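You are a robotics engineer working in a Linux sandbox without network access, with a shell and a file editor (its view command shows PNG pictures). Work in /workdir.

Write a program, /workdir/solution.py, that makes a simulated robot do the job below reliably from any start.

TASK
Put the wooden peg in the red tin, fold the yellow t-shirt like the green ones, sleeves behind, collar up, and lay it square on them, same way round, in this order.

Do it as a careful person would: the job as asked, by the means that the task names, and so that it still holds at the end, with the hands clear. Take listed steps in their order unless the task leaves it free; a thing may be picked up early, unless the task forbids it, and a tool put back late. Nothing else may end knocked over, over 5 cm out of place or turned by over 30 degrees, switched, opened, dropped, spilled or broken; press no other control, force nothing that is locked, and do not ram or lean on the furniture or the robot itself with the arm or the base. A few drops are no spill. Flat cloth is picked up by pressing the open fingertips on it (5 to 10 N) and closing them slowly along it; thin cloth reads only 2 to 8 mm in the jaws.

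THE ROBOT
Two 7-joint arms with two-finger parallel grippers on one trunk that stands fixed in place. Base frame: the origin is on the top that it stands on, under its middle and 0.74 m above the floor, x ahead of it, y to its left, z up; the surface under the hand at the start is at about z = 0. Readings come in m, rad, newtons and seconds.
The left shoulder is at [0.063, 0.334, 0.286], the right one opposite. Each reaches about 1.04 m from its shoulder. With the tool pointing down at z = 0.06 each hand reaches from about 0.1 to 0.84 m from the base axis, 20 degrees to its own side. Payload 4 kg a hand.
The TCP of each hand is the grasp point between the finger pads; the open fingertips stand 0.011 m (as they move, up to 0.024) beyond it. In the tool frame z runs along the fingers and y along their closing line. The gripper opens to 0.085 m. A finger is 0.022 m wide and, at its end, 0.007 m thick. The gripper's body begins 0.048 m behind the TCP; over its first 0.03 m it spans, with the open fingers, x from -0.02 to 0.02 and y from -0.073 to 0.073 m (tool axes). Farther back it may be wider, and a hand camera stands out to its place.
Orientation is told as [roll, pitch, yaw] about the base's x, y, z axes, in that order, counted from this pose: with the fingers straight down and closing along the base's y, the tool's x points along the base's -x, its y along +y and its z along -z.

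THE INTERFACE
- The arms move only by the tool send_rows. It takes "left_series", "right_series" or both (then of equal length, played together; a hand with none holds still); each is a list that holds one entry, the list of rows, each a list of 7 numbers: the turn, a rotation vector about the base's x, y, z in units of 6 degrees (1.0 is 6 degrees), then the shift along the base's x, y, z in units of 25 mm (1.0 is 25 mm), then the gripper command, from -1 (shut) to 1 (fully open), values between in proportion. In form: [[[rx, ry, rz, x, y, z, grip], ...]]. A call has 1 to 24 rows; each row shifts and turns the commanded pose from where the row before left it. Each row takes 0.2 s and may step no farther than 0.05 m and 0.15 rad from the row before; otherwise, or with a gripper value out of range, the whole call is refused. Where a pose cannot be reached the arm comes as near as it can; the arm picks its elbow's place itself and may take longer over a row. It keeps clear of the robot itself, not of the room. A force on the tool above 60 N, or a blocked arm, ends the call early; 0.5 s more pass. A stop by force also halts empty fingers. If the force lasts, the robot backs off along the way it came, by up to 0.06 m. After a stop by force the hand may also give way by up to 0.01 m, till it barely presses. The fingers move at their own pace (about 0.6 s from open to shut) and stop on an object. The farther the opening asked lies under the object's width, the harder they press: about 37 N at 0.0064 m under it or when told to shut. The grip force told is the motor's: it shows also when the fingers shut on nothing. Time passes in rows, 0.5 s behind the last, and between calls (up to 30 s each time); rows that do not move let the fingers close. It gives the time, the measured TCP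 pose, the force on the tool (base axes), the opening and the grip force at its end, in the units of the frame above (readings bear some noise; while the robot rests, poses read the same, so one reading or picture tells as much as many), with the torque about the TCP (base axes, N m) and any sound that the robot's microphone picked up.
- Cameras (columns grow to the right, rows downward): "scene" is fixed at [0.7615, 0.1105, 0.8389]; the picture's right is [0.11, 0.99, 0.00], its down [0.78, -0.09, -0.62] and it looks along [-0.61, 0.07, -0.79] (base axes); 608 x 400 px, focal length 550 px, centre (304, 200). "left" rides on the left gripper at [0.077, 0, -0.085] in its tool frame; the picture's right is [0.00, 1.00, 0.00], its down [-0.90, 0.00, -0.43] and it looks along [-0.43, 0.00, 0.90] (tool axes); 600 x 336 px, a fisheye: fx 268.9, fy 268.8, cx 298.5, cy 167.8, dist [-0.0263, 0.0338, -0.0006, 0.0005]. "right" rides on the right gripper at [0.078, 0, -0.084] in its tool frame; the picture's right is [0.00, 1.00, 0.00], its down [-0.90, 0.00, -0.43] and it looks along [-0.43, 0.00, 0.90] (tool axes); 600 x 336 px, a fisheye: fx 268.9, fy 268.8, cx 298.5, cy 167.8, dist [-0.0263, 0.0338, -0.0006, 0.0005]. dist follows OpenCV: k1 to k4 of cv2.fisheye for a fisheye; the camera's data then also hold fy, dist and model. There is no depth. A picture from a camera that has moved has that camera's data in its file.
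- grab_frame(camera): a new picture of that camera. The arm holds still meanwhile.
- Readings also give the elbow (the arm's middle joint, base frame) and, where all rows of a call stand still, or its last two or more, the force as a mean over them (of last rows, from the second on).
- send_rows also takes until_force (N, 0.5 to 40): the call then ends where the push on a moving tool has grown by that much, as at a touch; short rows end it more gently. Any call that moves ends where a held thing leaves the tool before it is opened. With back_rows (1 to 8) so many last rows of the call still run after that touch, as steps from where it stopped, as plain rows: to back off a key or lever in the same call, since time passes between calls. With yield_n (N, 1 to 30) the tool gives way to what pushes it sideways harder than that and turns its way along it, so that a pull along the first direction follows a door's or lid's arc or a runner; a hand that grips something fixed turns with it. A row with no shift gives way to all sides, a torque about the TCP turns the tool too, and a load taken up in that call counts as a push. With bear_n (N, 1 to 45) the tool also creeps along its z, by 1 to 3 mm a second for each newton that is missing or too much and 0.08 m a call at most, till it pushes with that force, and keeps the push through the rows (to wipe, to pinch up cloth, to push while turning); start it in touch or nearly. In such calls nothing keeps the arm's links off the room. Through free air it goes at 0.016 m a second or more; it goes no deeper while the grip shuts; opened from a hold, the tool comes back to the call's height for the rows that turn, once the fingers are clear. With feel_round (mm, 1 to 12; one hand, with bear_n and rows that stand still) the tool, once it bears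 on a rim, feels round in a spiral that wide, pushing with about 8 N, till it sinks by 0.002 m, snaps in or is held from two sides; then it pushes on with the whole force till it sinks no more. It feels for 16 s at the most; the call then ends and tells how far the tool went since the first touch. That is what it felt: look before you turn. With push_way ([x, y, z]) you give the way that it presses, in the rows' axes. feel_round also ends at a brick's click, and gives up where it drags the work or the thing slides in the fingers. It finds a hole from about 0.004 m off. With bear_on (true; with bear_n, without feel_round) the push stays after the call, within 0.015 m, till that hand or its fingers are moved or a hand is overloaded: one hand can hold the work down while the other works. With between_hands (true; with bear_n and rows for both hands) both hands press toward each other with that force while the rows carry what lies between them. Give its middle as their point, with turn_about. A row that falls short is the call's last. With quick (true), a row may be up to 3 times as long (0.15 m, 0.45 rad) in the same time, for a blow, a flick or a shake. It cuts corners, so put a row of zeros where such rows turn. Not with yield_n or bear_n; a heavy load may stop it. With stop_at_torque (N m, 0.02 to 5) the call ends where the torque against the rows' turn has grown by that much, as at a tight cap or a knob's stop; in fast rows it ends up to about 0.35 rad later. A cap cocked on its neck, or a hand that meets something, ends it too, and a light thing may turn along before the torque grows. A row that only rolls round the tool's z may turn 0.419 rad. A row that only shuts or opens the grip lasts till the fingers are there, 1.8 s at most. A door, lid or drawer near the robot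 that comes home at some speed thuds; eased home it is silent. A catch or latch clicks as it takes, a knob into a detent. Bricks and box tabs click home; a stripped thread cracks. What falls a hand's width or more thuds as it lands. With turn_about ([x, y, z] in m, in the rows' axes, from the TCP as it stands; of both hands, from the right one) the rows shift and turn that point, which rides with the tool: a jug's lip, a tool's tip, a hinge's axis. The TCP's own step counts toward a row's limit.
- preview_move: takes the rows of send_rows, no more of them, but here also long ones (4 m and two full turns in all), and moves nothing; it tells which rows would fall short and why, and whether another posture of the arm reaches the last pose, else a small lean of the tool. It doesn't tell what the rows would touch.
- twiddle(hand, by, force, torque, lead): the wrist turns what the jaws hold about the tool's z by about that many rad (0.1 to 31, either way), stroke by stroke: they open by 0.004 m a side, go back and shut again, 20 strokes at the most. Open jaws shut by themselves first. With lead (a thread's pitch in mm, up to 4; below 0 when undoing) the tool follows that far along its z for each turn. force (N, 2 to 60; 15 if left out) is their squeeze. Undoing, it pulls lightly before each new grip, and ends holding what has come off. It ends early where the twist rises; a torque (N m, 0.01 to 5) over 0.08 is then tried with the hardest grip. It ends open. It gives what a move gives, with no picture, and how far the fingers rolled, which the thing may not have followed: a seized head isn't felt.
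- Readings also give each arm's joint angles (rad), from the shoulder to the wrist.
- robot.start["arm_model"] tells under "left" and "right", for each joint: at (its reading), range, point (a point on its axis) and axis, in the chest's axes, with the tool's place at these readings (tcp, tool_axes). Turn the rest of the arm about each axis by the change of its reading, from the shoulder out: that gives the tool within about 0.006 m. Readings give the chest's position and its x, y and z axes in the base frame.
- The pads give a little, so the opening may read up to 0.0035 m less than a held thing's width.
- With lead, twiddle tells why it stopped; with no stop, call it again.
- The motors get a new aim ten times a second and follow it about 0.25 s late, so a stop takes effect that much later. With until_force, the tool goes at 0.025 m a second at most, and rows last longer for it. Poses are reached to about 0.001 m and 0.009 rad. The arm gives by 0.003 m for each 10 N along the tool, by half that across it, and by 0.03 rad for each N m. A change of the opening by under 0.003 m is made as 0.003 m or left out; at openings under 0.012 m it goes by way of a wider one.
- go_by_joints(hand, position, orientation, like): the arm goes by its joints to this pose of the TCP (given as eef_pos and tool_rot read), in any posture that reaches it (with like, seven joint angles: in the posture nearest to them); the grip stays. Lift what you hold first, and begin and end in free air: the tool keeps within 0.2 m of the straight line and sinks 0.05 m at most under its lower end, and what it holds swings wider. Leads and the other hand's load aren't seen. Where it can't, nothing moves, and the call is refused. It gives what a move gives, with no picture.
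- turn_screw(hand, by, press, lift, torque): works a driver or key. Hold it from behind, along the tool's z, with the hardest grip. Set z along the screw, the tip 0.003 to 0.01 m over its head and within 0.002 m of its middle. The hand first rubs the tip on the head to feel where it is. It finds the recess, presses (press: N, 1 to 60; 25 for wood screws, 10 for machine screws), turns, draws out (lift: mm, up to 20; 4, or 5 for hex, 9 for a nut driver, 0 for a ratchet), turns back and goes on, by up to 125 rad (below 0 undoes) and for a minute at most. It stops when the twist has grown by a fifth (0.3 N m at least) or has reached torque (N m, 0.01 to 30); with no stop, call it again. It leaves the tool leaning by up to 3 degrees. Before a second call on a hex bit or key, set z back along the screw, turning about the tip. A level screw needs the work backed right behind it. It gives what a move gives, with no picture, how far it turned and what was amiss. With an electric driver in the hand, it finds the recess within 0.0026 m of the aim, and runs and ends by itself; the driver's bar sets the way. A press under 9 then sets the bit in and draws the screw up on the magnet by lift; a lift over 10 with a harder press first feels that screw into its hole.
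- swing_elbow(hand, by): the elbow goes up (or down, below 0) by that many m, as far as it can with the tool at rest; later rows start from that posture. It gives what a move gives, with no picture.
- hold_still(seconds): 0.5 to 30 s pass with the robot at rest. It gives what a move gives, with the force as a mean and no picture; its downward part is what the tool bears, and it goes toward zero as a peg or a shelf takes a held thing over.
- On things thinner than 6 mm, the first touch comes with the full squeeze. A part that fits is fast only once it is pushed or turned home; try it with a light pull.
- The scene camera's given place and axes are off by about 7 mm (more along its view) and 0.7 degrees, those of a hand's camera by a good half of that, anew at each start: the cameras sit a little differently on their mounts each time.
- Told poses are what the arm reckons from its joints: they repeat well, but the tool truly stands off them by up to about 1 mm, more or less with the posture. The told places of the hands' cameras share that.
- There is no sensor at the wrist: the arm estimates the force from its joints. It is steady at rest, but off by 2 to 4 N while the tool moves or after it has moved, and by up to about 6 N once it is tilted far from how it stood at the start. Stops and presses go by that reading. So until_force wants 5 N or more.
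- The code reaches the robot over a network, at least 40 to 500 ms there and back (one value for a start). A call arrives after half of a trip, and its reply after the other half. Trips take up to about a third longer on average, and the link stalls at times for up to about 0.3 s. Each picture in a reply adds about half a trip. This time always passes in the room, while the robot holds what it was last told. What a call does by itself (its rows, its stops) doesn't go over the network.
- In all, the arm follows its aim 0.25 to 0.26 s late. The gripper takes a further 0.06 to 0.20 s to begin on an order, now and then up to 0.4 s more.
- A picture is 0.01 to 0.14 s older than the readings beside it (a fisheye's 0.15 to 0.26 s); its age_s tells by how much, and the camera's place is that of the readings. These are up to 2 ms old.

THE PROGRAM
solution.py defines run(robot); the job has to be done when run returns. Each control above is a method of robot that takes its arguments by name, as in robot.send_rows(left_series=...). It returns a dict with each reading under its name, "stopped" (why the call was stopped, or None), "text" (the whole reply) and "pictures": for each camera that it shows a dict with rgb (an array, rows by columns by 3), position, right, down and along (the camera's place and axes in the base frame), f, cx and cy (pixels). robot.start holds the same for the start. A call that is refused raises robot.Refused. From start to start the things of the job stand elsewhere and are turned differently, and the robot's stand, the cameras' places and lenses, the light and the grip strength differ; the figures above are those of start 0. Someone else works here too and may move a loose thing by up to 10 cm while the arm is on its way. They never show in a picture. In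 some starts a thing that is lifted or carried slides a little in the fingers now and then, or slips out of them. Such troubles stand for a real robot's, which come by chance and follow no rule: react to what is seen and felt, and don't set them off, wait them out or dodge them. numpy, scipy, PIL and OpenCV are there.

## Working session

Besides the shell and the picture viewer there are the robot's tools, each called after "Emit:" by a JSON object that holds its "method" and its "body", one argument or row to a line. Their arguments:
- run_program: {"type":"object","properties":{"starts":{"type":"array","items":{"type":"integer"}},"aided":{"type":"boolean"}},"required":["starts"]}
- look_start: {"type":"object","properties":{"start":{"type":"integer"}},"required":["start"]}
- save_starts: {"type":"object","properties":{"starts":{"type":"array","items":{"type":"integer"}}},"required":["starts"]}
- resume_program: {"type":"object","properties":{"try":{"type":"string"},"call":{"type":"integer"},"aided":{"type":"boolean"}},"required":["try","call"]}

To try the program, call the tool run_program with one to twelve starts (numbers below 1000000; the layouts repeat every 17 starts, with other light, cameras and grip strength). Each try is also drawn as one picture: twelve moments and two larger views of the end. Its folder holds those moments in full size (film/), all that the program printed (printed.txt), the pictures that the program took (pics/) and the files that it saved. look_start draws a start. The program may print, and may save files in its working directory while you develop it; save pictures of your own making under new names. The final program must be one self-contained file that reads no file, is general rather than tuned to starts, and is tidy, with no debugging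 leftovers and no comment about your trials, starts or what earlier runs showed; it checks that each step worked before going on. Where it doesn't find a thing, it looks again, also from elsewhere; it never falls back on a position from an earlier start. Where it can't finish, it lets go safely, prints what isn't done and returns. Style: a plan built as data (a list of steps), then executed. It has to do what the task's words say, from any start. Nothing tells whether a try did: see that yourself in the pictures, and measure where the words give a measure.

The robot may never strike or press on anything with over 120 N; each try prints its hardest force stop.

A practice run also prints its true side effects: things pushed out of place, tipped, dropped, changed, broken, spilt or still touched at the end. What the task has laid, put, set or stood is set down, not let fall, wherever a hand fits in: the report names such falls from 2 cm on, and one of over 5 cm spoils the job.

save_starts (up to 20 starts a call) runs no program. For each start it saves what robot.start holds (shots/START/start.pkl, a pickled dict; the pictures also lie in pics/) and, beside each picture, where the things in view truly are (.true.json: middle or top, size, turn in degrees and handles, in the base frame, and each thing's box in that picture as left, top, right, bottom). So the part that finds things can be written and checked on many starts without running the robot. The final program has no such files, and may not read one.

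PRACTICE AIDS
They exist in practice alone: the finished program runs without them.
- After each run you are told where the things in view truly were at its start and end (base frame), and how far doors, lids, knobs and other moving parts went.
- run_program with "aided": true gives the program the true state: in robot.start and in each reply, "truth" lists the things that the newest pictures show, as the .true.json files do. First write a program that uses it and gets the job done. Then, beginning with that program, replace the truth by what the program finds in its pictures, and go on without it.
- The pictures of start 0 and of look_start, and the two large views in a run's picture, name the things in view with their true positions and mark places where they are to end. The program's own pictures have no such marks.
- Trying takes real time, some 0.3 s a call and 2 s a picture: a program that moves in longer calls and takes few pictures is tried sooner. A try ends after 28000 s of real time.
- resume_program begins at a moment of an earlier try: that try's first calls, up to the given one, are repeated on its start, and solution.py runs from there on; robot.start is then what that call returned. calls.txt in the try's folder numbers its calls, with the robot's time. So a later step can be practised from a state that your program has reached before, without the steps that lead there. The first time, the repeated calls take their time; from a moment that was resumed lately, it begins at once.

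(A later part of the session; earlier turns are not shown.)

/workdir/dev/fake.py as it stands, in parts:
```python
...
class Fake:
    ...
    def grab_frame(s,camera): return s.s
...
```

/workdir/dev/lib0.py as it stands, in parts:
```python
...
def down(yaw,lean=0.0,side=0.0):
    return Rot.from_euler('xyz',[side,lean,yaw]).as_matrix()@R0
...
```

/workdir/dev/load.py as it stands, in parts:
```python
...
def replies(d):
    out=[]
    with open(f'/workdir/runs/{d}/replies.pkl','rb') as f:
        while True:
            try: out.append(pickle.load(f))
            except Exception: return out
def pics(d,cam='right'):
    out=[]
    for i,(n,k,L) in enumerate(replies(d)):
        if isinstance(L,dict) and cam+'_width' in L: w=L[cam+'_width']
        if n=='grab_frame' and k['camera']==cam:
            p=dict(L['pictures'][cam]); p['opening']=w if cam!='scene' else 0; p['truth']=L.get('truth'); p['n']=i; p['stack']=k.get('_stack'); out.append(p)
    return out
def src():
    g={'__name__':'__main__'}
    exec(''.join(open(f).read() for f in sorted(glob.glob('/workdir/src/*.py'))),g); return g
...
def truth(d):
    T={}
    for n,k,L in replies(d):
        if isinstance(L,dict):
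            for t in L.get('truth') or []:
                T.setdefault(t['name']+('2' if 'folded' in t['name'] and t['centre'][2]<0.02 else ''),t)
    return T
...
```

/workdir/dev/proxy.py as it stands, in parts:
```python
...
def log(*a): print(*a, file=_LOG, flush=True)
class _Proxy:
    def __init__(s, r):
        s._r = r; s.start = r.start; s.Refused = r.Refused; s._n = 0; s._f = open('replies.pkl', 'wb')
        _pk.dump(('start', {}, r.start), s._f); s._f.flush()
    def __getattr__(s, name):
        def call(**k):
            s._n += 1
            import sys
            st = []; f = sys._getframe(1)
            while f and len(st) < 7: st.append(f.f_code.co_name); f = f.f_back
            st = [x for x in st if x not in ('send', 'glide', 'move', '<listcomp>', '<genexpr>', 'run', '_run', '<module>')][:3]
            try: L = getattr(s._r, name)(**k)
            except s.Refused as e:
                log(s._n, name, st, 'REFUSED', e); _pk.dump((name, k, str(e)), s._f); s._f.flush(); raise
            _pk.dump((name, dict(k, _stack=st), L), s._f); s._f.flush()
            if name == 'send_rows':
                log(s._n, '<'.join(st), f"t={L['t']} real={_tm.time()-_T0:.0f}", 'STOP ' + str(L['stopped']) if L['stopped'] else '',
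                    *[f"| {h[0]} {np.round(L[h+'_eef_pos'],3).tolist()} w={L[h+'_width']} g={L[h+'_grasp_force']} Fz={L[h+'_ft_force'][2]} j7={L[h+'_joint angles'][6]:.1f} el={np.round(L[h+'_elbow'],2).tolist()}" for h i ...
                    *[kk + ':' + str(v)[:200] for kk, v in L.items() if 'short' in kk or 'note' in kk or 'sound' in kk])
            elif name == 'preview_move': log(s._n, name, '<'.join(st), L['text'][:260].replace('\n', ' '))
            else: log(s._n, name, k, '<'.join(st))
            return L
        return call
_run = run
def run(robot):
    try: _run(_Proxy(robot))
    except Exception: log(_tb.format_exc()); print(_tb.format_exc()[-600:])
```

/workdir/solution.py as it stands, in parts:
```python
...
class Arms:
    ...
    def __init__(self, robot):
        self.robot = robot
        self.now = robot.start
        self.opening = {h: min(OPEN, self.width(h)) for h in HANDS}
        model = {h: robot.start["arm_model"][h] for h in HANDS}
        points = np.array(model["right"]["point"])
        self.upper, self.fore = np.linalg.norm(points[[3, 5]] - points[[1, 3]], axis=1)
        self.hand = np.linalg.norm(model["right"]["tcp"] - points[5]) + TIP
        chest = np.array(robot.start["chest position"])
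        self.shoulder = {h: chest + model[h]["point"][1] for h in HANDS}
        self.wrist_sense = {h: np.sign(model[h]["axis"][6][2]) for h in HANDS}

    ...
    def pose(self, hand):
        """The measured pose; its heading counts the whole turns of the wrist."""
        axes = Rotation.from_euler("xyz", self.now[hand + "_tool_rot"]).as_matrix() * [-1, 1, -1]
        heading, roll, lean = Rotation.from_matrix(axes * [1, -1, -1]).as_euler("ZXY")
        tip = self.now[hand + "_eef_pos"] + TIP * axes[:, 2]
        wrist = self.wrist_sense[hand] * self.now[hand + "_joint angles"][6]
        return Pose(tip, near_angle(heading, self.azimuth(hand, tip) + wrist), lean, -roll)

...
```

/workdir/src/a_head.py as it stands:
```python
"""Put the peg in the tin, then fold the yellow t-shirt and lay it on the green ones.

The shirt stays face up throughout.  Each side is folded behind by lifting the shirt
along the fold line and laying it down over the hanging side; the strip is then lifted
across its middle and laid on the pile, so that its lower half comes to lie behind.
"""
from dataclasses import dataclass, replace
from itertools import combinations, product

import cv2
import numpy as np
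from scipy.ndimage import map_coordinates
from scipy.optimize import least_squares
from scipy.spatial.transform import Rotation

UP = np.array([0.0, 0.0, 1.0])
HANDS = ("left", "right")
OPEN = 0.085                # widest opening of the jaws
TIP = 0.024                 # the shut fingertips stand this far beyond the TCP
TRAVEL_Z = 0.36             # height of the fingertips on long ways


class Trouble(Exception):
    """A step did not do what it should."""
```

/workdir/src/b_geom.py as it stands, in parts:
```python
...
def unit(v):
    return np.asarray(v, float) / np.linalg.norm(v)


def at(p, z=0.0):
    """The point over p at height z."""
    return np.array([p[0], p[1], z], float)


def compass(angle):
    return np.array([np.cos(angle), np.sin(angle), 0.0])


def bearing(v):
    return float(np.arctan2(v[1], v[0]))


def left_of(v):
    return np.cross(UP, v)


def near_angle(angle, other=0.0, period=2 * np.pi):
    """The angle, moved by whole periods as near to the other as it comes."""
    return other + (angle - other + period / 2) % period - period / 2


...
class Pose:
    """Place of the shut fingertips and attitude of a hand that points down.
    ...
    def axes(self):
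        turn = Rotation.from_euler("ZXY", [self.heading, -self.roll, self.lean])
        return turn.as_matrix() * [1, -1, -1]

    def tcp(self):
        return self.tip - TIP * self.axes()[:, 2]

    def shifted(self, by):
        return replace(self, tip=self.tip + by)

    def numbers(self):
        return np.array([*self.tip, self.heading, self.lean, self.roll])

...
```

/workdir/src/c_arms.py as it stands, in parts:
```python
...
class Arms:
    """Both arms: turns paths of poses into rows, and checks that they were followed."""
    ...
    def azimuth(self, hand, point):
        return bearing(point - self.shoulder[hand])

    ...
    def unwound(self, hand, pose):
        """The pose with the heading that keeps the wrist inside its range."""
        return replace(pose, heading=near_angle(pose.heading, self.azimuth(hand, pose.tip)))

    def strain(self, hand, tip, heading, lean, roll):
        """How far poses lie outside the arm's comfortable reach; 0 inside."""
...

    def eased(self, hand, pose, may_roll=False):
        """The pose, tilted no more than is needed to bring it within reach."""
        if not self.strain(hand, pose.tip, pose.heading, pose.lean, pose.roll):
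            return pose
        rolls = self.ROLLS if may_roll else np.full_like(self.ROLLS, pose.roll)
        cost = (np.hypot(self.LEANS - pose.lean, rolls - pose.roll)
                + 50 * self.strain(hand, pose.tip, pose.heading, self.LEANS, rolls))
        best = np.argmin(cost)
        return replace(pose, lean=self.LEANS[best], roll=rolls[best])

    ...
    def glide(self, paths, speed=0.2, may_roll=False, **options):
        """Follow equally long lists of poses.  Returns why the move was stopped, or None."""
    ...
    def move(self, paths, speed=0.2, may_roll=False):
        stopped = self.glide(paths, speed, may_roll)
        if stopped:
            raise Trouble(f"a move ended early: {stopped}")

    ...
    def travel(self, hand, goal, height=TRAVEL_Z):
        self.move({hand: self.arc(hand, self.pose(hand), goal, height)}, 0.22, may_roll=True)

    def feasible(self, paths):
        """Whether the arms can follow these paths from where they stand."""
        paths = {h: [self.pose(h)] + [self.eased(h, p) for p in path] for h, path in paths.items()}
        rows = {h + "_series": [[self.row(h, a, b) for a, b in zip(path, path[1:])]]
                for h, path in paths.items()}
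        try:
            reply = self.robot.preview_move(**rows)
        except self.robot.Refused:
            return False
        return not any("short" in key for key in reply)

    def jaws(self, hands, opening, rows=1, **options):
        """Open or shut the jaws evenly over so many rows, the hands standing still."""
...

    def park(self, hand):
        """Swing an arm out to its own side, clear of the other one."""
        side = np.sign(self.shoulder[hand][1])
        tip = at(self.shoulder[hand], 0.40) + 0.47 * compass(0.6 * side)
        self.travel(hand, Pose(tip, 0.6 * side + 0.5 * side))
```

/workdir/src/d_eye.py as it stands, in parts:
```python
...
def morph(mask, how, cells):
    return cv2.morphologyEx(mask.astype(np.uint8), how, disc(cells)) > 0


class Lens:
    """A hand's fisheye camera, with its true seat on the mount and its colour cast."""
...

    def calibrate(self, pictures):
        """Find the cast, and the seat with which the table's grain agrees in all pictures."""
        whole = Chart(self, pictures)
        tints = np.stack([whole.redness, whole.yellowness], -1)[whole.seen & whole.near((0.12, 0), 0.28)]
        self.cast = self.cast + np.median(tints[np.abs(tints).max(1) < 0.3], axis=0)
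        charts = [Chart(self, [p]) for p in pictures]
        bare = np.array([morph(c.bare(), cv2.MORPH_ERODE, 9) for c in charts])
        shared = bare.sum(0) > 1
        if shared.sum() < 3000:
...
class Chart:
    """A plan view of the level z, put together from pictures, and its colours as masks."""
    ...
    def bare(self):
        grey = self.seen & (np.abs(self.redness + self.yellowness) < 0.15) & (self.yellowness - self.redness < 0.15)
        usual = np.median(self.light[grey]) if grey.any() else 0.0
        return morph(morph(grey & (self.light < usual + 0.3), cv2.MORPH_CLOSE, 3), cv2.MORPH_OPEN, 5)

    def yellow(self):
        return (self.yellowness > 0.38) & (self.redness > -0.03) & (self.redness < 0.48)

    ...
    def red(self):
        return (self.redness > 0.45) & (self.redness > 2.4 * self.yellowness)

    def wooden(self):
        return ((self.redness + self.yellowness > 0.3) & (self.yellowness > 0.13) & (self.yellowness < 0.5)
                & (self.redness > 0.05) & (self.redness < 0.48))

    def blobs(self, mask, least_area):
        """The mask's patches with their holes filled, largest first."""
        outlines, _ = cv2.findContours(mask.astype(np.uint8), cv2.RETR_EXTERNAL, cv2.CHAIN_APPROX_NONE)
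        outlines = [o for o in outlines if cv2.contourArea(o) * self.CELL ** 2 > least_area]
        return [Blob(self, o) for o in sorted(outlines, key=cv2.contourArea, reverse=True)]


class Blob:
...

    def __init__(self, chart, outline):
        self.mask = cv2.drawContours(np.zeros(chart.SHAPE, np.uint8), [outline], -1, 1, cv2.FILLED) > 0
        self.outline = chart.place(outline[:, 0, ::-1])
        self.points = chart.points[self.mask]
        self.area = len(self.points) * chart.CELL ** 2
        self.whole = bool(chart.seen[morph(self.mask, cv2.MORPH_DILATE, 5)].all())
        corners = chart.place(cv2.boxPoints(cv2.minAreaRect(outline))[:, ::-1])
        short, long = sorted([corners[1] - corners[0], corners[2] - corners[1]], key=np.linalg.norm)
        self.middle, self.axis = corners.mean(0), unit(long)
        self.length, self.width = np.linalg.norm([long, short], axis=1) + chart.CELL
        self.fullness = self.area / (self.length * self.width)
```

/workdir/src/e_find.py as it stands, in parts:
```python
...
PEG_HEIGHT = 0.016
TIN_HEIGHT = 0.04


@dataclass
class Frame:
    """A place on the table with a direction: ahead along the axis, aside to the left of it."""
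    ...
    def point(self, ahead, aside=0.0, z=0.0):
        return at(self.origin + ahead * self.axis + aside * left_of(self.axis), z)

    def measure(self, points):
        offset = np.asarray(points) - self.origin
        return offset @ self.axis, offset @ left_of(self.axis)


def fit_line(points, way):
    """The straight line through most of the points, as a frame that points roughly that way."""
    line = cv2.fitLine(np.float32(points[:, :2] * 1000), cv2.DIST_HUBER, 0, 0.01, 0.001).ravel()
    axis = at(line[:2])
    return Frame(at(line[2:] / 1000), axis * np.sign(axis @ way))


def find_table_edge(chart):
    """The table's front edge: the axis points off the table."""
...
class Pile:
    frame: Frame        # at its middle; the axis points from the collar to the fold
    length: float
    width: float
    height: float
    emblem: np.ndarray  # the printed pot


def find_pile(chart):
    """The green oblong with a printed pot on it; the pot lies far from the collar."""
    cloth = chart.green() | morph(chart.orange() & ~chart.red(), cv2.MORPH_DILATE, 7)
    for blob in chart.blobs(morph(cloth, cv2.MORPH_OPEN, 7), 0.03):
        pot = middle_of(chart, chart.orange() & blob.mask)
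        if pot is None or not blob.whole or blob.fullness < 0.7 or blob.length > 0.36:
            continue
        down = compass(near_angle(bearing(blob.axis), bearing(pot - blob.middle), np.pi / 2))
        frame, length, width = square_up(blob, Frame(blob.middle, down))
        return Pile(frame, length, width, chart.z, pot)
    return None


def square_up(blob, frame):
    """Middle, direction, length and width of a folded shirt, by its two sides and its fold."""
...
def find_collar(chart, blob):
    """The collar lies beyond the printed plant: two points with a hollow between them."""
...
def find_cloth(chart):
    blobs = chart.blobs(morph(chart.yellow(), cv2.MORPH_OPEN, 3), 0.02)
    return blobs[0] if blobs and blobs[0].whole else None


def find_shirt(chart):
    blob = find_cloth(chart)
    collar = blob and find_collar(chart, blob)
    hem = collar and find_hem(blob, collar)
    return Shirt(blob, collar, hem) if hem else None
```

```bash
cd /workdir && python3 - <<'E'
s=open('src/c_arms.py').read()
s=s.replace('''        return not any("short" in key for key in reply)''','''        return "every row is in reach" in reply["text"]''')
s=s.replace('''    def feasible(self, paths):
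        """Whether the arms can follow these paths from where they stand."""
        paths = {h: [self.pose(h)] + [self.eased(h, p) for p in path] for h, path in paths.items()}''','''    def feasible(self, paths, may_roll=False):
        """Whether the arms can follow these paths from where they stand."""
        paths = {h: [self.pose(h)] + [self.eased(h, p, may_roll) for p in path]
                 for h, path in paths.items()}''')
s=s.replace('''    def park(self, hand):
        """Swing an arm out to its own side, clear of the other one."""
        side = np.sign(self.shoulder[hand][1])
        tip = at(self.shoulder[hand], 0.40) + 0.47 * compass(0.6 * side)
        self.travel(hand, Pose(tip, 0.6 * side + 0.5 * side))
''','''    def back_off(self, hands, rise):
        """Draw the fingers out along their own direction, then go up."""
        out = {h: self.pose(h).drawn_back(0.03) for h in hands}
        self.move({h: [pose, pose.shifted(rise * UP)] for h, pose in out.items()})

    def park(self, hand):
        """Swing an arm out to its own side, clear of the other one."""
        side = np.sign(self.shoulder[hand][1])
        rest = Pose(at(self.shoulder[hand], 0.40) + 0.47 * compass(0.6 * side), 1.1 * side)
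        if np.linalg.norm(self.pose(hand).tip - rest.tip) > 0.02:
            self.travel(hand, rest)
''')
open('src/c_arms.py','w').write(s)
s=open('src/b_geom.py').read()
s=s.replace('''    def numbers(self):''','''    def drawn_back(self, by):
        return self.shifted(-by * self.axes()[:, 2])

    def numbers(self):''')
open('src/b_geom.py','w').write(s)
E
cat > src/f_job.py <<'E'
# ---------------------------------------------------------------- the robot at work

EYE = "right"                                   # the hand that does the looking
CAMERA = np.array([0.078, 0.0, -0.084])         # its camera's place in the tool frame
# Viewpoints as x, y, the camera's height, and the hand's heading against the arm's direction.
OVERVIEW = [(0.25, -0.08, 0.55, 2.2), (0.25, -0.08, 0.55, -0.9), (0.48, 0.18, 0.53, -0.5),
            (0.22, 0.22, 0.50, 0.5), (0.30, 0.12, 0.32, 1.6)]
ELSEWHERE = [(0.36, 0.34, 0.42, 0.0), (0.50, -0.10, 0.55, 1.0), (0.35, -0.38, 0.55, 1.2),
             (0.12, 0.15, 0.45, -0.6)]


class Job:
    """What the steps share: the arms, the camera, and what has been seen so far."""

    def __init__(self, robot):
        self.robot, self.arms, self.lens = robot, Arms(robot), Lens()
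        self.overview = []
        self.last_seen = {}         # by finder: where its thing was
        self.table_edge = None
        self.pile = None

    def picture(self):
        picture = self.robot.grab_frame(camera=EYE)["pictures"][EYE]
        return {**picture, "opening": self.arms.width(EYE)}

    def look(self, x, y, height, turn=0.0, via=None):
        """A picture from straight above the point (x, y)."""
        place = np.array([x, y, height])
        pose = Pose(place, self.arms.azimuth(EYE, place) + turn, -0.2)
        for _ in range(3):
            pose = self.arms.eased(EYE, pose.shifted(place - pose.tcp() - pose.axes() @ CAMERA), True)
        self.arms.travel(EYE, pose, min(pose.tip[2], 0.3) if via is None else via)
        return self.picture()

    def chart(self, pictures, z):
        return Chart(self.lens, pictures, z)

    def note(self, finder, pictures, z):
        thing = finder(self.chart(pictures, z))
        if thing is not None:
            self.last_seen[finder] = thing.middle
        return thing

    def locate(self, name, finder, z, height, turns=(0.0,)):
        """Find a thing, and measure it in pictures taken from straight above it."""
        viewpoints, sweep = OVERVIEW[1:4] + ELSEWHERE, []
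        for _ in range(len(viewpoints) + 3):
            guess = self.last_seen.pop(finder, None)
            if guess is not None:
                pictures = [self.look(*guess[:2], height, turn) for turn in turns]
                thing = self.note(finder, pictures, z)
                if thing is not None and np.linalg.norm(thing.middle - guess) < 0.12 * height:
                    return thing
                sweep += pictures
            if finder not in self.last_seen and viewpoints:
                sweep.append(self.look(*viewpoints.pop(0)))
                self.note(finder, sweep, z)
        raise Trouble(f"the {name} was not found")

    def still_there(self, blob, colour):
        """Whether what the camera shows of a thing from here lies where it was measured."""
        chart = self.chart([self.picture()], blob.middle[2])
        inside = morph(blob.mask, cv2.MORPH_ERODE, 11) & chart.seen
        return inside.sum() < 100 or colour(chart)[inside].mean() > 0.8


def survey(job):
    """Look over the table, calibrate the camera on it, and note where things are."""
    job.arms.park("left")
    job.arms.jaws([EYE], OPEN)
    pictures = [job.look(*viewpoint) for viewpoint in OVERVIEW]
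    job.lens.calibrate(pictures)
    pictures = pictures[:-1]
    for viewpoint in ELSEWHERE:
        job.table_edge = find_table_edge(job.chart(pictures, 0.0))
        if job.table_edge:
            break
        pictures.append(job.look(*viewpoint))
    else:
        raise Trouble("the table's edge was not found")
    for finder, z in ((find_peg, PEG_HEIGHT), (find_tin, TIN_HEIGHT), (find_pile, PILE_HEIGHT), (find_cloth, 0.0)):
        job.note(finder, pictures, z)


# ---------------------------------------------------------------- the peg

def lies_in(peg, tin):
    ahead, aside = Frame(tin.middle, tin.axis).measure(peg.outline)
    return np.abs(ahead).max() < tin.length / 2 + 0.002 and np.abs(aside).max() < tin.width / 2


def peg_poses(job, peg, tin):
    """The poses that take the peg and set it down along the tin, as upright as the arm allows."""
    arms, options = job.arms, []
    for flip_peg, flip_tin, lean, roll in product((1, -1), (1, -1), np.radians(np.arange(-36, 37, 3)),
                                                  np.radians(np.arange(-24, 25, 3))):
        clearance = 0.003 + 0.011 * abs(np.sin(lean))
        take = arms.unwound(EYE, Pose(at(peg.middle, clearance), bearing(flip_peg * peg.axis), lean))
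        put = arms.unwound(EYE, Pose(at(tin.middle, clearance + 0.004), bearing(flip_tin * tin.axis), lean, roll))
        cost = np.hypot(lean, roll)
        for pose in (take, put):
            cost += 30 * arms.strain(EYE, pose.tip + 0.06 * UP, pose.heading, lean, pose.roll)
            cost += max(0.0, abs(pose.heading - arms.azimuth(EYE, pose.tip)) - 2.0)
            cost += 20 * max(0.0, 0.04 - arms.room(EYE, pose))
        options.append((cost, take, put))
    return min(options, key=lambda option: option[0])[1:]


def take_peg(job, peg, tin):
    """Grasp and lift the peg.  Returns the pose that will set it down, or None if it got away."""
    arms = job.arms
    for _ in range(4):
        take, put = peg_poses(job, peg, tin)
        arms.travel(EYE, take.shifted(0.07 * UP), 0.12)
        seen = job.note(find_peg, [job.picture()], PEG_HEIGHT - 0.004)
        if seen is None:
            return None
        settled = np.linalg.norm(seen.middle - peg.middle) < 0.008 and abs(seen.axis @ peg.axis) > 0.99
        peg = seen
        if settled:
            break
    else:
        return None
    take = replace(take, tip=at(peg.middle, take.tip[2]),
                   heading=near_angle(bearing(peg.axis), take.heading, np.pi))
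    arms.opening[EYE] = 0.05
    arms.move({EYE: [take.shifted(0.05 * UP)]})
    arms.glide({EYE: [take]}, 0.1, until_force=10)
    arms.jaws([EYE], 0.0)
    arms.glide({EYE: [take.shifted(0.12 * UP)]}, 0.12)
    return put if holds_peg(job) else None


def holds_peg(job):
    return 0.007 < job.arms.width(EYE) < 0.03


def peg_offset(job, picture):
    """How far the held peg's middle lies ahead of the fingertips, by its free end."""
    pose = job.arms.pose(EYE)
    chart = job.chart([picture], pose.tip[2] + PEG_HEIGHT - 0.004)
    ahead, aside = Frame(at(pose.tip, chart.z), compass(pose.heading)).measure(chart.points)
    end = morph(chart.wooden(), cv2.MORPH_OPEN, 3) & (np.abs(aside) < 0.012) & (np.abs(ahead - 0.055) < 0.04)
    return np.percentile(ahead[end], 99) if end.sum() > 15 else None


def set_peg_down(job, peg, tin, put):
    """Carry the peg into the tin, and let go of it only when it is down."""
    arms = job.arms
    for _ in range(4):
        turn = put.heading - arms.azimuth(EYE, put.tip)
        picture = job.look(*tin.middle[:2], 0.30, turn, via=0.15)
        if not holds_peg(job):
            return
        seen = job.note(find_tin, [picture], TIN_HEIGHT)
        if seen is None:
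            seen = job.locate("tin", find_tin, TIN_HEIGHT, 0.36)
        moved, tin = np.linalg.norm(seen.middle - tin.middle) > 0.025, seen
        put = arms.unwound(EYE, replace(put, tip=at(tin.middle, put.tip[2]),
                                        heading=near_angle(bearing(tin.axis), put.heading, np.pi)))
        if moved:
            continue
        arms.travel(EYE, put.shifted(0.065 * UP), 0.1)
        end = peg_offset(job, job.picture())
        LOG("peg end", end, peg.length / 2)
        if end is not None:
            put = put.shifted(-np.clip(end - peg.length / 2, -0.03, 0.03) * compass(put.heading))
        if not job.still_there(tin, lambda chart: chart.red() | chart.wooden()):
            continue
        arms.move({EYE: [put.shifted(0.05 * UP)]}, may_roll=True)
        arms.glide({EYE: [put.shifted(-0.001 * UP)]}, 0.1, may_roll=True, until_force=7)
        if not holds_peg(job) or arms.pose(EYE).tip[2] < put.tip[2] + 0.014:
            break
        arms.back_off([EYE], 0.05)
    else:
        raise Trouble("the peg could not be brought down into the tin")
    arms.jaws([EYE], 0.032)
    arms.back_off([EYE], 0.07)


def put_peg_in_tin(job):
    for _ in range(6):
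        job.arms.jaws([EYE], OPEN)
        tin = job.locate("tin", find_tin, TIN_HEIGHT, 0.34)
        peg = job.locate("peg", find_peg, PEG_HEIGHT - 0.004, 0.34)
        LOG("tin", tin.middle, bearing(tin.axis), tin.length, tin.width, "peg", peg.middle, bearing(peg.axis), peg.length)
        if lies_in(peg, tin):
            return
        put = take_peg(job, peg, tin)
        if put is not None:
            set_peg_down(job, peg, tin, put)
            if job.arms.opening[EYE] > 0:
                job.last_seen[find_peg] = job.last_seen.get(find_tin, tin.middle)
    raise Trouble("the peg does not lie in the tin")


# ---------------------------------------------------------------- the shirt

SHIRT_LENGTH = 0.487        # from the collar's points to the hem
SHIRT_HALF_WIDTH = 0.18
FOLD = 0.096                # from the shirt's middle line to each side fold
SHOULDER_INSET = 0.05       # the pinches' distances from the ends of a side fold
HEM_INSET = 0.018
PINCH_OPENING = 0.04
GRIP_ASIDE = 0.06           # the last fold's pinches, from the middle line
SPLAY = 0.25
STEER = 0.0
SLACK = 0.003
LAST_OPENING = 0.04


def holds_cloth(job, hand):
    return 0.0012 < job.arms.width(hand) < 0.016


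def pinch(job, spots, opening=PINCH_OPENING):
    """Press the open fingertips on the cloth and close them along it, in each hand's spot."""
    arms, press = job.arms, dict(bear_n=7, push_way=[0, 0, -1])
    hands = list(spots)
    for _ in range(3):
        arms.move({h: [spots[h].shifted(0.012 * UP)] for h in hands}, 0.15)
        arms.jaws(hands, opening, 8, **press)
        arms.jaws(hands, 0.0, 4, **press)
        hands = [h for h in hands if not holds_cloth(job, h)]
        if not hands:
            return
        arms.jaws(hands, opening)
        arms.back_off(hands, 0.01)
    raise Trouble("the fingers did not catch the cloth")


def reach_for(job, spots, cloth, opening=PINCH_OPENING):
    """Bring the hands over their spots.  False if the cloth no longer lies where it was seen."""
    arms = job.arms
    for hand in (EYE, "left"):
        arms.opening[hand] = opening
        arms.travel(hand, arms.eased(hand, spots[hand]).drawn_back(0.13), 0.2 if hand == EYE else TRAVEL_Z)
    return job.still_there(cloth, lambda chart: ~chart.bare())


def carry(job, paths, speed):
    """Move the pinched cloth along the paths, and see that neither hand has lost it."""
    stopped = job.arms.glide(paths, speed)
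    if stopped or not all(holds_cloth(job, h) for h in paths):
        raise Trouble(f"the cloth was not carried through: {stopped or 'it left the fingers'}")


def let_go(job):
    job.arms.jaws(HANDS, 0.03)
    job.arms.back_off(HANDS, 0.14)
    job.arms.park("left")
    job.arms.jaws([EYE], OPEN)


def by_hand(job, one, other):
    """Give each of two poses to the hand on whose side it lies."""
    right, left = sorted((one, other), key=lambda pose: pose.tip[1])
    return {h: job.arms.unwound(h, pose) for h, pose in (("right", right), ("left", left))}


def bar(spots, stations):
    """Both hands' paths while they hold a line of cloth between them.

    A station is the line's middle, its direction from the right hand to the left, its length,
    and a roll.  The hands turn with the line.
    """
    first = bearing(spots["left"].tip - spots["right"].tip)
    return {h: [replace(spots[h], tip=middle + sign * way * length / 2, roll=roll,
                        heading=spots[h].heading + near_angle(bearing(way) - first))
                for middle, way, length, roll in stations]
            for h, sign in (("left", 1), ("right", -1))}


def see_shirt(job):
    """The shirt with its collar and hem, from two sides above it."""
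    for turns in ((2.0, -0.9), (-1.6, 1.2), (0.3, 2.6)):
        cloth = job.locate("yellow t-shirt", find_cloth, 0.004, 0.55, turns)
        shirt = find_shirt(cloth)
        if shirt:
            return shirt
    raise Trouble("the t-shirt's collar and hem were not made out")


def see_pile(job):
    """The pile from straight above; its height comes from a second view of its print."""
    for _ in range(2):
        pile = job.locate("pile of green t-shirts", find_pile, job.pile.height if job.pile else PILE_HEIGHT, 0.45)
        if job.pile:
            break
        break
    job.pile = pile
    LOG("pile", pile.middle, np.degrees(bearing(pile.frame.axis)), pile.length, pile.width)
    return pile


def work_place(job, shirt, pile):
    """Where the first fold is to lie: along the table's edge, clear of the pile and the arms."""
    edge = job.table_edge
    along = left_of(edge.axis) * np.sign(left_of(edge.axis) @ shirt.collar.axis)
    line = Frame(edge.point(-0.017), along)
    line = Frame(line.point(line.measure(shirt.blob.middle)[0]), along)
    columns = [at(job.arms.shoulder[h]) + 0.048 * compass(a) for h in HANDS for a in np.arange(0, 6.3, 0.3)]
    things = np.vstack([pile.outline, columns])
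    ahead = line.measure(things)[0][(line.origin - things) @ edge.axis < 2 * FOLD + 0.06]
    low, high = max(ahead[ahead < 0], default=-np.inf), min(ahead[ahead > 0], default=0.3)
    gap = np.clip((high - low - SHIRT_LENGTH) / 2, 0.01, 0.03)
    return Frame(line.point(min(high, 0.36) - gap - SHIRT_LENGTH), along)


def fold_first_side(job):
    """Lift the shirt by the fold line on the table edge's side, and lay it out over that side."""
    pile, front = see_pile(job), job.table_edge.axis
    for _ in range(3):
        shirt = see_shirt(job)
        place = work_place(job, shirt, pile)
        side = int(np.sign(left_of(place.axis) @ front))
        corner = shirt.hem[side]
        shoulder = Pose(shirt.collar.point(SHOULDER_INSET, side * FOLD), bearing(shirt.collar.axis))
        hem = Pose(corner.point(SHIRT_HALF_WIDTH - FOLD, -side * HEM_INSET), bearing(side * left_of(corner.axis)))
        spots = by_hand(job, shoulder, hem)
        if reach_for(job, spots, shirt.blob):
            break
    LOG("first", shirt.collar, shirt.hem, place, spots)
    pinch(job, spots)
    span = spots["left"].tip - spots["right"].tip
    middle, way = spots["right"].tip + span / 2, place.axis * np.sign(place.axis @ span)
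    length = SHIRT_LENGTH - SHOULDER_INSET - HEM_INSET - SLACK
    goal = place.point(SHOULDER_INSET + length / 2)
    held = {h: replace(spots[h], heading=near_angle(bearing(span), spots[h].heading, np.pi)) for h in HANDS}
    carry(job, bar(held, [(at(middle, 0.06), unit(span), min(np.linalg.norm(span) + 0.01, length), 0),
                          (at(middle - 0.04 * front, 0.2), way, length - 0.025, 0),
                          (at(goal - 0.24 * front, 0.37), way, length, 0),
                          (at(goal - 0.285 * front, 0.35), way, length, 0)]), 0.2)
    carry(job, bar(held, [(at(goal - back * front, z), way, length, side * roll) for back, z, roll in
                          ((0.285, 0.285, 0), (0.15, 0.135, 0.1), (0.04, 0.04, 0.15), (0, 0.02, 0.15))]), 0.15)
    let_go(job)
    job.side = side
    job.last_seen[find_cloth] = place.point(SHIRT_LENGTH / 2) - 0.15 * front


def laid_out(shirt, side):
    """The frame of a shirt that lies flat, by its collar and its seam on that side; and its length."""
    ahead, aside = shirt.collar.measure(shirt.blob.outline)
    seam = fit_line(shirt.blob.outline[(side * aside > 0.04) & (ahead > 0.26) & (ahead < 0.44)], shirt.collar.axis)
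    frame = Frame(shirt.collar.origin, seam.axis)
    ahead, aside = frame.measure(shirt.blob.outline)
    return frame, float(np.median(ahead[(np.abs(aside) < 0.07) & (ahead > 0.2)])), seam


def half_widths(frame, blob, stations):
    ahead, aside = frame.measure(blob.outline)
    return np.array([[np.mean(side * aside[(np.abs(ahead - s) < 0.012) & (side * aside > 0.03)]) for side in (-1, 1)]
                     for s in stations])


def fold_second_side(job):
    """Lift the other fold line, swing it inward until that side hangs, and lay it back over it."""
    side = -job.side
    for _ in range(3):
        shirt = see_shirt(job)
        frame, length, seam = laid_out(shirt, side)
        LOG("second", frame, length, frame.measure(seam.origin), np.round(half_widths(frame, shirt.blob, (0.07, 0.15, 0.25, 0.35, 0.45)), 3).tolist())
        centre = frame.measure(seam.origin)[1] - side * SHIRT_HALF_WIDTH
        spots = by_hand(job, Pose(frame.point(SHOULDER_INSET, side * FOLD), bearing(frame.axis)),
                        Pose(frame.point(length - HEM_INSET, side * FOLD + centre), bearing(frame.axis)))
        if reach_for(job, spots, shirt.blob):
            break
    pinch(job, spots)
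    span = spots["left"].tip - spots["right"].tip
    middle, inward = spots["right"].tip + span / 2, -side * left_of(frame.axis)
    tuck = [(at(middle + shift * inward, z), unit(span), np.linalg.norm(span), 0) for shift, z in
            ((0.03, 0.07), (0.09, 0.14), (0.16, 0.17), (0.17, 0.13), (0.09, 0.065), (0.0, 0.015))]
    carry(job, bar(spots, tuck), 0.13)
    let_go(job)
    job.last_seen[find_cloth] = frame.point(length / 2)


def lay_on_pile(job):
    """Lift the strip across its middle and lay it on the pile, the loose ends first."""
    arms = job.arms
    for _ in range(3):
        pile = see_pile(job)
        shirt = see_shirt(job)
        strip, length, width = square_up(shirt.blob, Frame(shirt.blob.middle, shirt.collar.axis))
        LOG("strip", strip, length, width, strip.measure(shirt.collar.origin), np.round(half_widths(strip, shirt.blob, (-0.18, -0.1, 0, 0.1, 0.2)), 3).tolist())
        middle = strip.point(0.004)
        across, goal_across = left_of(strip.axis), left_of(pile.frame.axis)
        sense = np.sign(goal_across[1])
        tips = {"left": middle + sense * GRIP_ASIDE * across, "right": middle - sense * GRIP_ASIDE * across}
        way, goal_way, gap = sense * across, sense * goal_across, 2 * GRIP_ASIDE
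        top = pile.height
        lift = [(at(middle, 0.15), way, gap, 0), (at(middle, top + 0.29), way, gap, 0),
                (at((middle + pile.frame.point(-0.13)) / 2, top + 0.29), unit(way + goal_way), gap, 0),
                (pile.frame.point(-0.13, 0, top + 0.28), goal_way, gap, 0)]
        lay = [(pile.frame.point(ahead, 0, top + z), goal_way, gap, 0) for ahead, z in
               ((-0.122, 0.234), (0.003, 0.109), (0.083, 0.044), (0.118, 0.019))]
        options = []
        for facing in (1, -1):
            spots = {h: arms.unwound(h, Pose(tips[h], bearing(facing * way), facing * sign * SPLAY))
                     for h, sign in (("left", 1), ("right", -1))}
            turn = near_angle(bearing(goal_way) - bearing(way))
            worst = 0
            for h in HANDS:
                start = spots[h].heading - arms.azimuth(h, tips[h])
                end = spots[h].heading + turn - arms.azimuth(h, pile.frame.point(-0.13))
                whole = near_angle((start + end) / 2) - (start + end) / 2
                spots[h] = replace(spots[h], heading=spots[h].heading + whole)
                worst = max(worst, abs(start + whole), abs(end + whole))
            options.append((worst, facing, spots))
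        LOG("options", [o[:2] for o in options])
        _, facing, spots = min(options, key=lambda o: o[0])
        if reach_for(job, spots, shirt.blob, LAST_OPENING):
            break
    pinch(job, spots, LAST_OPENING)
    carry(job, bar(spots, lift[:1]), 0.15)
    steered = {h: replace(p, lean=p.lean + np.sign(p.lean) * STEER) for h, p in spots.items()}
    carry(job, bar(steered, lift[1:]), 0.15)
    job.robot.grab_frame(camera="scene")
    carry(job, bar(steered, lay[:2]), 0.12)
    carry(job, bar(spots, lay[2:]), 0.12)
    let_go(job)
    job.last_seen[find_cloth] = pile.middle
    cloth = job.locate("yellow t-shirt", find_cloth, top + 0.015, 0.45, (0.8, -0.8))
    ahead, aside = pile.frame.measure(cloth.outline)
    LOG("result", np.round([ahead.min(), ahead.max(), aside.min(), aside.max()], 3), np.round(half_widths(pile.frame, cloth, (-0.08, -0.04, 0, 0.05, 0.1)), 3).tolist())


PLAN = [
    ("look over the table", survey),
    ("put the peg in the tin", put_peg_in_tin),
    ("fold the t-shirt's first side behind", fold_first_side),
    ("fold its second side behind", fold_second_side),
    ("fold it in half and lay it on the pile", lay_on_pile),
]


def run(robot):
    job = Job(robot)
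    for number, (name, step) in enumerate(PLAN):
        try:
            step(job)
        except Trouble as trouble:
            print(f"Stopped: {trouble}.  Not done:", "; ".join(name for name, _ in PLAN[number:]))
            return
    print("Done.")
E
python3 - <<'E'
s=open('/workdir/src/e_find.py').read()
s=s.replace("TIN_HEIGHT = 0.04\n","TIN_HEIGHT = 0.04\nPILE_HEIGHT = 0.04\n")
s=s.replace('''    emblem: np.ndarray  # the printed pot
''','''    emblem: np.ndarray  # the printed pot
    outline: np.ndarray

    @property
    def middle(self):
        return at(self.frame.origin, self.height)
''').replace("chart.z, pot)","chart.z, pot, blob.outline)")
s=s.replace('''def find_shirt(chart):
    blob = find_cloth(chart)
    collar = blob and find_collar(chart, blob)''','''def find_shirt(blob):
    collar = find_collar(blob.chart, blob)''')
open('/workdir/src/e_find.py','w').write(s)
s=open('/workdir/src/d_eye.py').read()
s=s.replace('''    def __init__(self, chart, outline):
''','''    def __init__(self, chart, outline):
        self.chart = chart
''')
open('/workdir/src/d_eye.py','w').write(s)
s=open('/workdir/src/c_arms.py').read()
s=s.replace('''    def eased(self''','''    def room(self, hand, pose):
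        """The least distance of a hand and its forearm from the other arm's column and the middle post."""
        back, side, _ = -pose.axes()[:, 2], pose.axes()[:, 0], None
        wrist = pose.tip + self.hand * back
        body = np.array([pose.tip + 0.08 * back, pose.tip + 0.12 * back + 0.065 * side, pose.tip + 0.2 * back, wrist])
        forearm = np.linspace(wrist, self.shoulder[hand], 8)
        other = self.shoulder[HANDS[hand == "left"]]
        return min(np.linalg.norm((body - other)[:, :2], axis=1).min() - 0.10,
                   np.linalg.norm((np.vstack([body, forearm]) - POST)[:, :2], axis=1).min() - 0.09)

    def eased(self''',1).replace("back, side, _ = -pose.axes()[:, 2], pose.axes()[:, 0], None","back, side = -pose.axes()[:, 2], pose.axes()[:, 0]")
open('/workdir/src/c_arms.py','w').write(s)
s=open('/workdir/src/a_head.py').read()
s=s.replace("TRAVEL_Z =","POST = np.array([-0.03, 0.0, 0.0])     # the robot's post between its arms\nTRAVEL_Z =")
open('/workdir/src/a_head.py','w').write(s)
s=open('/workdir/dev/proxy.py').read()
s=s.replace("class _Proxy:","def LOG(*a): log('   >>', *a)\nnp.set_printoptions(precision=4, suppress=True)\nclass _Proxy:")
s=s.replace("    try: _run(_Proxy(robot))","    import os; log('cwd', os.getcwd())\n    if 'variant' in globals(): variant(robot)\n    try: _run(_Proxy(robot))")
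open('/workdir/dev/proxy.py','w').write(s)
E
cat > dev/build.sh <<'E'
cd /workdir; cat src/*.py dev/proxy.py $1 > solution.py; python3 -c "import ast;ast.parse(open('solution.py').read())"
E
sh dev/build.sh; echo ok
```

```text
ok
```

```bash
cd /workdir && cat > dev/fake.py <<'E'
# flat-world stand-in for the robot: catches programming errors before a real try
import sys; sys.path.insert(0,'/workdir/dev')
from load import *
import os,tempfile
from scipy.spatial.transform import Rotation as Rot
G=src(); Chart,Lens=G['Chart'],G['Lens']
class Fake:
    class Refused(Exception): pass
    def __init__(s,new,old):
        d=f'006_start{new}'; s.start=replies(d)[0][2]; s.s=dict(s.start); P=pics(d); s.T=truth(d)
        L=Lens(); L.mount,L.cast=pickle.load(open('/tmp/M.pkl','rb'))[new]; s.c=Chart(L,P[:4],0.012); s.tex=s.c.rgb.copy(); s.tex[~s.c.seen]=(170,160,150)
        s.p0=P[0]; s.stage=0; s.hold=None; s.peg=np.array(s.T['wooden peg']['centre'])
        s.later=[]
        for f in ('p01_right_fold1','p04_right_fold2','p08_right_end'):
            p=pickle.load(open(f'/workdir/runs/005_start{old}/{f}.pkl','rb')); p['opening']=0.085; s.later.append(Chart(Lens(),[p],0.004 if 'end' not in f else 0.05))
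        s.rho={h:(1 if h=='right' else -1)*s.s[h+'_joint angles'][6] for h in('left','right')}
    def send_rows(s,**k):
        s.s=dict(s.s); rel=False
        for h in('left','right'):
            if h+'_series' in k:
                rows=k[h+'_series'][0]; assert 1<=len(rows)<=24
                for r in rows:
                    r=np.array(r); assert np.linalg.norm(r[:3])*np.radians(6)<=0.15 and np.linalg.norm(r[3:6])<=2 and abs(r[6])<=1,r
                    p=s.s[h+'_eef_pos']=(np.array(s.s[h+'_eef_pos'])+r[3:6]*0.025).tolist()
                    R=Rot.from_rotvec(r[:3]*np.radians(6))*Rot.from_euler('xyz',s.s[h+'_tool_rot']); s.s[h+'_tool_rot']=R.as_euler('xyz').tolist()
                    x=-R.as_matrix()[:,0]; s.rho[h]=G['near_angle'](np.arctan2(x[1],x[0])-np.arctan2(p[1]-(0.334 if h=='left' else -0.334),p[0]-0.063),s.rho[h])
                    s.s[h+'_joint angles']=[0]*6+[(1 if h=='right' else -1)*s.rho[h]]
                w=(r[6]+1)/2*0.085
                if w<0.002 and s.hold is None: s.hold='peg' if np.linalg.norm((p-s.peg)[:2])<0.03 else 'cloth'; s.pegtake(p)
                if s.hold and w<0.002: w=0.015 if s.hold=='peg' else 0.004
                elif s.hold and h=='right': rel=True
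                s.s[h+'_width']=w
        if rel:
            if s.hold=='peg':
                x=-R.as_matrix()[:,0]; a,b=G['Frame'](np.array(p)-0.024*R.as_matrix()[:,2],x).measure(s.c.points); s.tex[(abs(a)<0.052)&(abs(b)<0.008)]=s.wood
            else:
                c=s.later[s.stage]; s.stage+=1; y=G['morph'](s.mask(),cv2.MORPH_DILATE,7); s.tex[y]=np.median(s.tex[s.c.bare()],0)
                m=G['morph'](G['find_cloth'](c).mask if G['find_cloth'](c) else c.blobs(c.yellow(),0.02)[0].mask,cv2.MORPH_DILATE,1); s.tex[m]=c.rgb[m]; s.m=m
            s.hold=None
        s.s['t']=round(s.s['t']+0.2*len(rows)+0.7,1); s.s['stopped']=None; return s.s
    def mask(s): return s.m if hasattr(s,'m') else G['find_cloth'](s.c).mask
    def pegtake(s,p):
        if s.hold=='peg':
            b=G['find_peg'](s.c); s.wood=np.percentile(s.tex[b.mask],75,0); s.tex[G['morph'](b.mask,cv2.MORPH_DILATE,7)]=np.median(s.tex[s.c.bare()],0); s.peg=s.peg+9
    def preview_move(s,**k): return {'text':'every row is in reach'}
    def grab_frame(s,camera):
        if camera!='right': return {'pictures':{camera:s.start['pictures'][camera]}}
        R=Rot.from_euler('xyz',s.s['right_tool_rot']).as_matrix()*[-1,1,-1]; p=dict(s.p0); p.pop('truth')
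        p['position']=s.s['right_eef_pos']+R@[0.078,0,-0.084]; p['right']=R@[0,1,0]; p['down']=R@[-0.9028,0,-0.43]; p['along']=R@[-0.43,0,0.9028]
        v,u=np.indices((336,600)); x=(u-p['cx'])/p['f']; y=(v-p['cy'])/p['fy']; r=np.hypot(x,y)+1e-9
        th=np.linspace(0,1.5,200); th=np.interp(r,th*np.polyval([*p['dist'][::-1],1],th**2),th)
        d=(np.sin(th)*x/r)[...,None]*p['right']+(np.sin(th)*y/r)[...,None]*p['down']+np.cos(th)[...,None]*p['along']
        q=p['position']-d*(p['position'][2]-0.012)/np.minimum(d[...,2:],-1e-3); q=((q[...,:2]-Chart.ORIGIN)/Chart.CELL).astype('f4')
        p['rgb']=cv2.remap(s.tex,q[...,1],q[...,0],cv2.INTER_LINEAR,borderValue=(170,160,150)).astype('u1')
        return {'pictures':{camera:p},'stopped':None,'text':''}
if __name__=='__main__':
    code=open('/workdir/solution.py').read(); os.makedirs('/tmp/fk',exist_ok=True); os.chdir('/tmp/fk')
    new=int(sys.argv[1]); g={'__name__':'__main__'}; exec(code,g); g['run'](Fake(new,new%17))
E
time python3 dev/fake.py 17; grep -v "^[0-9]* grab" /tmp/fk/log.txt | sed 's/real=[0-9]*//; s/g=[^ ]* Fz=[^ ]* //g; s/el=\[[^]]*\]//g' | cut -c1-210 | tail -n +8
```

```text
Stopped: the yellow t-shirt was not found.  Not done: fold its second side behind; fold it in half and lay it on the pile
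10 travel<look<survey t=21.7   | r [0.233, 0.162, 0.402] w=0.085 j7=0.6 
12 travel<look<survey t=24.4   | r [0.354, 0.094, 0.222] w=0.085 j7=1.7 
14 jaws<put_peg_in_tin t=25.3   | r [0.354, 0.094, 0.222] w=0.085 j7=1.7 
15 travel<look<locate t=28.8   | r [0.274, 0.013, 0.382] w=0.085 j7=0.4 
16 travel<look<locate t=32.3   | r [0.19, -0.082, 0.452] w=0.085 j7=-1.1 
18 travel<look<locate t=35.8   | r [0.337, 0.286, 0.242] w=0.085 j7=0.0 
20 travel<look<locate t=37.5   | r [0.273, 0.197, 0.242] w=0.085 j7=0.0 
   >> tin [0.3691 0.3706 0.04  ] 2.3996452779381263 0.14132216999153935 0.09598717537177794 peg [0.297 0.254 0.012] 2.607884182400262 0.1045285467904294
22 travel<take_peg<put_peg_in_tin t=41.2   | r [0.297, 0.254, 0.097] w=0.085 j7=1.4 
24 take_peg<put_peg_in_tin t=42.1   | r [0.294, 0.256, 0.077] w=0.05 j7=1.4 
25 take_peg<put_peg_in_tin t=43.4   | r [0.294, 0.256, 0.027] w=0.05 j7=1.4 
26 jaws<take_peg<put_peg_in_tin t=44.3   | r [0.294, 0.256, 0.027] w=0.015 j7=1.4 
27 take_peg<put_peg_in_tin t=46.2   | r [0.294, 0.256, 0.147] w=0.015 j7=1.4 
28 travel<look<set_peg_down t=48.1   | r [0.428, 0.348, 0.204] w=0.015 j7=1.4 
30 travel<set_peg_down<put_peg_in_tin t=49.8   | r [0.368, 0.372, 0.095] w=0.015 j7=1.2 
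   >> peg end None 0.0522642733952147
33 set_peg_down<put_peg_in_tin t=50.7   | r [0.368, 0.372, 0.08] w=0.015 j7=1.2 
34 set_peg_down<put_peg_in_tin t=52.0   | r [0.368, 0.373, 0.029] w=0.015 j7=1.2 
35 jaws<set_peg_down<put_peg_in_tin t=52.9   | r [0.368, 0.373, 0.029] w=0.032 j7=1.2 
36 back_off<set_peg_down<put_peg_in_tin t=54.2   | r [0.364, 0.367, 0.129] w=0.032 j7=1.2 
37 jaws<put_peg_in_tin t=55.1   | r [0.364, 0.367, 0.129] w=0.085 j7=1.2 
38 travel<look<locate t=59.0   | r [0.348, 0.321, 0.242] w=0.085 j7=0.0 
40 travel<look<locate t=60.3   | r [0.348, 0.321, 0.242] w=0.085 j7=0.0 
   >> tin [0.3701 0.3751 0.04  ] 2.383214422697804 0.14191790710300514 0.09622097945129801 peg [0.3713 0.3762 0.012 ] 2.3996458316386757 0.1028672431867055
42 travel<look<locate t=62.8   | r [0.472, 0.127, 0.352] w=0.085 j7=0.0 
   >> pile [0.5199 0.1661 0.04  ] -42.89166741678023 0.21483196897603143 0.19438544618492298
44 travel<look<locate t=67.5   | r [0.294, -0.098, 0.452] w=0.085 j7=2.2 
46 travel<look<locate t=71.2   | r [0.233, -0.093, 0.452] w=0.085 j7=0.6 
47 travel<look<locate t=74.9   | r [0.176, -0.091, 0.452] w=0.085 j7=-1.1 
49 travel<reach_for<fold_first_side t=77.8   | r [0.212, -0.209, 0.141] w=0.04 j7=-0.2 
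50 travel<reach_for<fold_first_side t=83.1   | l [0.415, -0.016, 0.154] w=0.04 j7=-1.5 
   >> first Frame(origin=array([ 0.0682, -0.175 ,  0.    ]), axis=array([ 0.8908,  0.4545, -0.    ])) {-1: Frame(origin=array([ 0.4853, -0.0647,  0.    ]), axis=array([-0.6835,  0.7299, -0.    ])), 1: Frame(ori
52 pinch<fold_first_side t=84.6   | l [0.415, -0.016, 0.036] w=0.04 j7=-1.5  | r [0.165, -0.233, 0.034] w=0.04 j7=-0.3 
53 jaws<pinch<fold_first_side t=86.9   | l [0.415, -0.016, 0.036] w=0.04 j7=-1.5  | r [0.165, -0.233, 0.034] w=0.04 j7=-0.3 
54 jaws<pinch<fold_first_side t=88.4   | l [0.415, -0.016, 0.036] w=0.004 j7=-1.5  | r [0.165, -0.233, 0.034] w=0.004 j7=-0.3 
55 carry<fold_first_side t=91.9   | l [0.318, 0.164, 0.374] w=0.004 j7=-1.4  | r [0.026, -0.133, 0.374] w=0.004 j7=-1.0 
56 carry<fold_first_side t=96.0   | l [0.524, -0.038, 0.044] w=0.004 j7=-1.5  | r [0.236, -0.331, 0.043] w=0.004 j7=0.8 
57 jaws<let_go<fold_first_side t=96.9   | l [0.524, -0.038, 0.044] w=0.03 j7=-1.5  | r [0.236, -0.331, 0.043] w=0.03 j7=0.8 
58 back_off<let_go<fold_first_side t=98.6   | l [0.527, -0.041, 0.213] w=0.03 j7=-1.5  | r [0.245, -0.328, 0.212] w=0.03 j7=0.8 
59 travel<park<let_go t=103.9   | l [0.447, 0.601, 0.424] w=0.03 j7=-0.5 
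60 jaws<let_go<fold_first_side t=104.8   | r [0.245, -0.328, 0.212] w=0.085 j7=0.8 
61 travel<look<locate t=109.9   | r [0.316, -0.104, 0.452] w=0.085 j7=2.2 
63 travel<look<locate t=113.6   | r [0.256, -0.095, 0.452] w=0.085 j7=0.6 
64 travel<look<locate t=117.3   | r [0.198, -0.089, 0.452] w=0.085 j7=-1.1 
66 travel<look<locate t=118.6   | r [0.19, -0.082, 0.452] w=0.085 j7=-1.1 
68 travel<look<locate t=121.3   | r [0.426, 0.158, 0.432] w=0.085 j7=-0.5 
70 travel<look<locate t=124.6   | r [0.374, 0.024, 0.442] w=0.085 j7=0.8 
71 travel<look<locate t=127.9   | r [0.307, -0.094, 0.452] w=0.085 j7=2.2 
73 travel<look<locate t=131.6   | r [0.247, -0.087, 0.452] w=0.085 j7=0.6 
74 travel<look<locate t=135.3   | r [0.189, -0.084, 0.452] w=0.085 j7=-1.1 
76 travel<look<locate t=139.6   | r [0.233, 0.162, 0.402] w=0.085 j7=0.6 
78 travel<look<locate t=142.7   | r [0.307, -0.094, 0.452] w=0.085 j7=2.2 
80 travel<look<locate t=146.4   | r [0.246, -0.088, 0.452] w=0.085 j7=0.6 
81 travel<look<locate t=150.1   | r [0.189, -0.084, 0.452] w=0.085 j7=-1.1 
83 travel<look<locate t=153.2   | r [0.336, 0.285, 0.322] w=0.085 j7=0.0 
85 travel<look<locate t=157.5   | r [0.307, -0.094, 0.452] w=0.085 j7=2.2 
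87 travel<look<locate t=161.2   | r [0.247, -0.087, 0.452] w=0.085 j7=0.6 
88 travel<look<locate t=164.9   | r [0.189, -0.084, 0.452] w=0.085 j7=-1.1 
90 travel<look<locate t=168.8   | r [0.495, -0.16, 0.452] w=0.085 j7=1.1 
92 travel<look<locate t=172.7   | r [0.308, -0.094, 0.452] w=0.085 j7=2.2 
94 travel<look<locate t=176.4   | r [0.247, -0.088, 0.452] w=0.085 j7=0.6 
95 travel<look<locate t=180.1   | r [0.189, -0.084, 0.452] w=0.085 j7=-1.1 
97 travel<look<locate t=183.2   | r [0.32, -0.432, 0.452] w=0.085 j7=1.4 
99 travel<look<locate t=187.5   | r [0.308, -0.094, 0.452] w=0.085 j7=2.2 
101 travel<look<locate t=191.2   | r [0.247, -0.088, 0.452] w=0.085 j7=0.6 
102 travel<look<locate t=194.9   | r [0.19, -0.084, 0.452] w=0.085 j7=-1.1 
104 travel<look<locate t=197.6   | r [0.081, 0.105, 0.352] w=0.085 j7=-0.7 
106 travel<look<locate t=202.3   | r [0.307, -0.093, 0.452] w=0.085 j7=2.2 
108 travel<look<locate t=206.0   | r [0.246, -0.087, 0.452] w=0.085 j7=0.6 
109 travel<look<locate t=209.7   | r [0.189, -0.083, 0.452] w=0.085 j7=-1.1 
real	0m22.268s
user	0m23.398s
sys	0m0.965s
```

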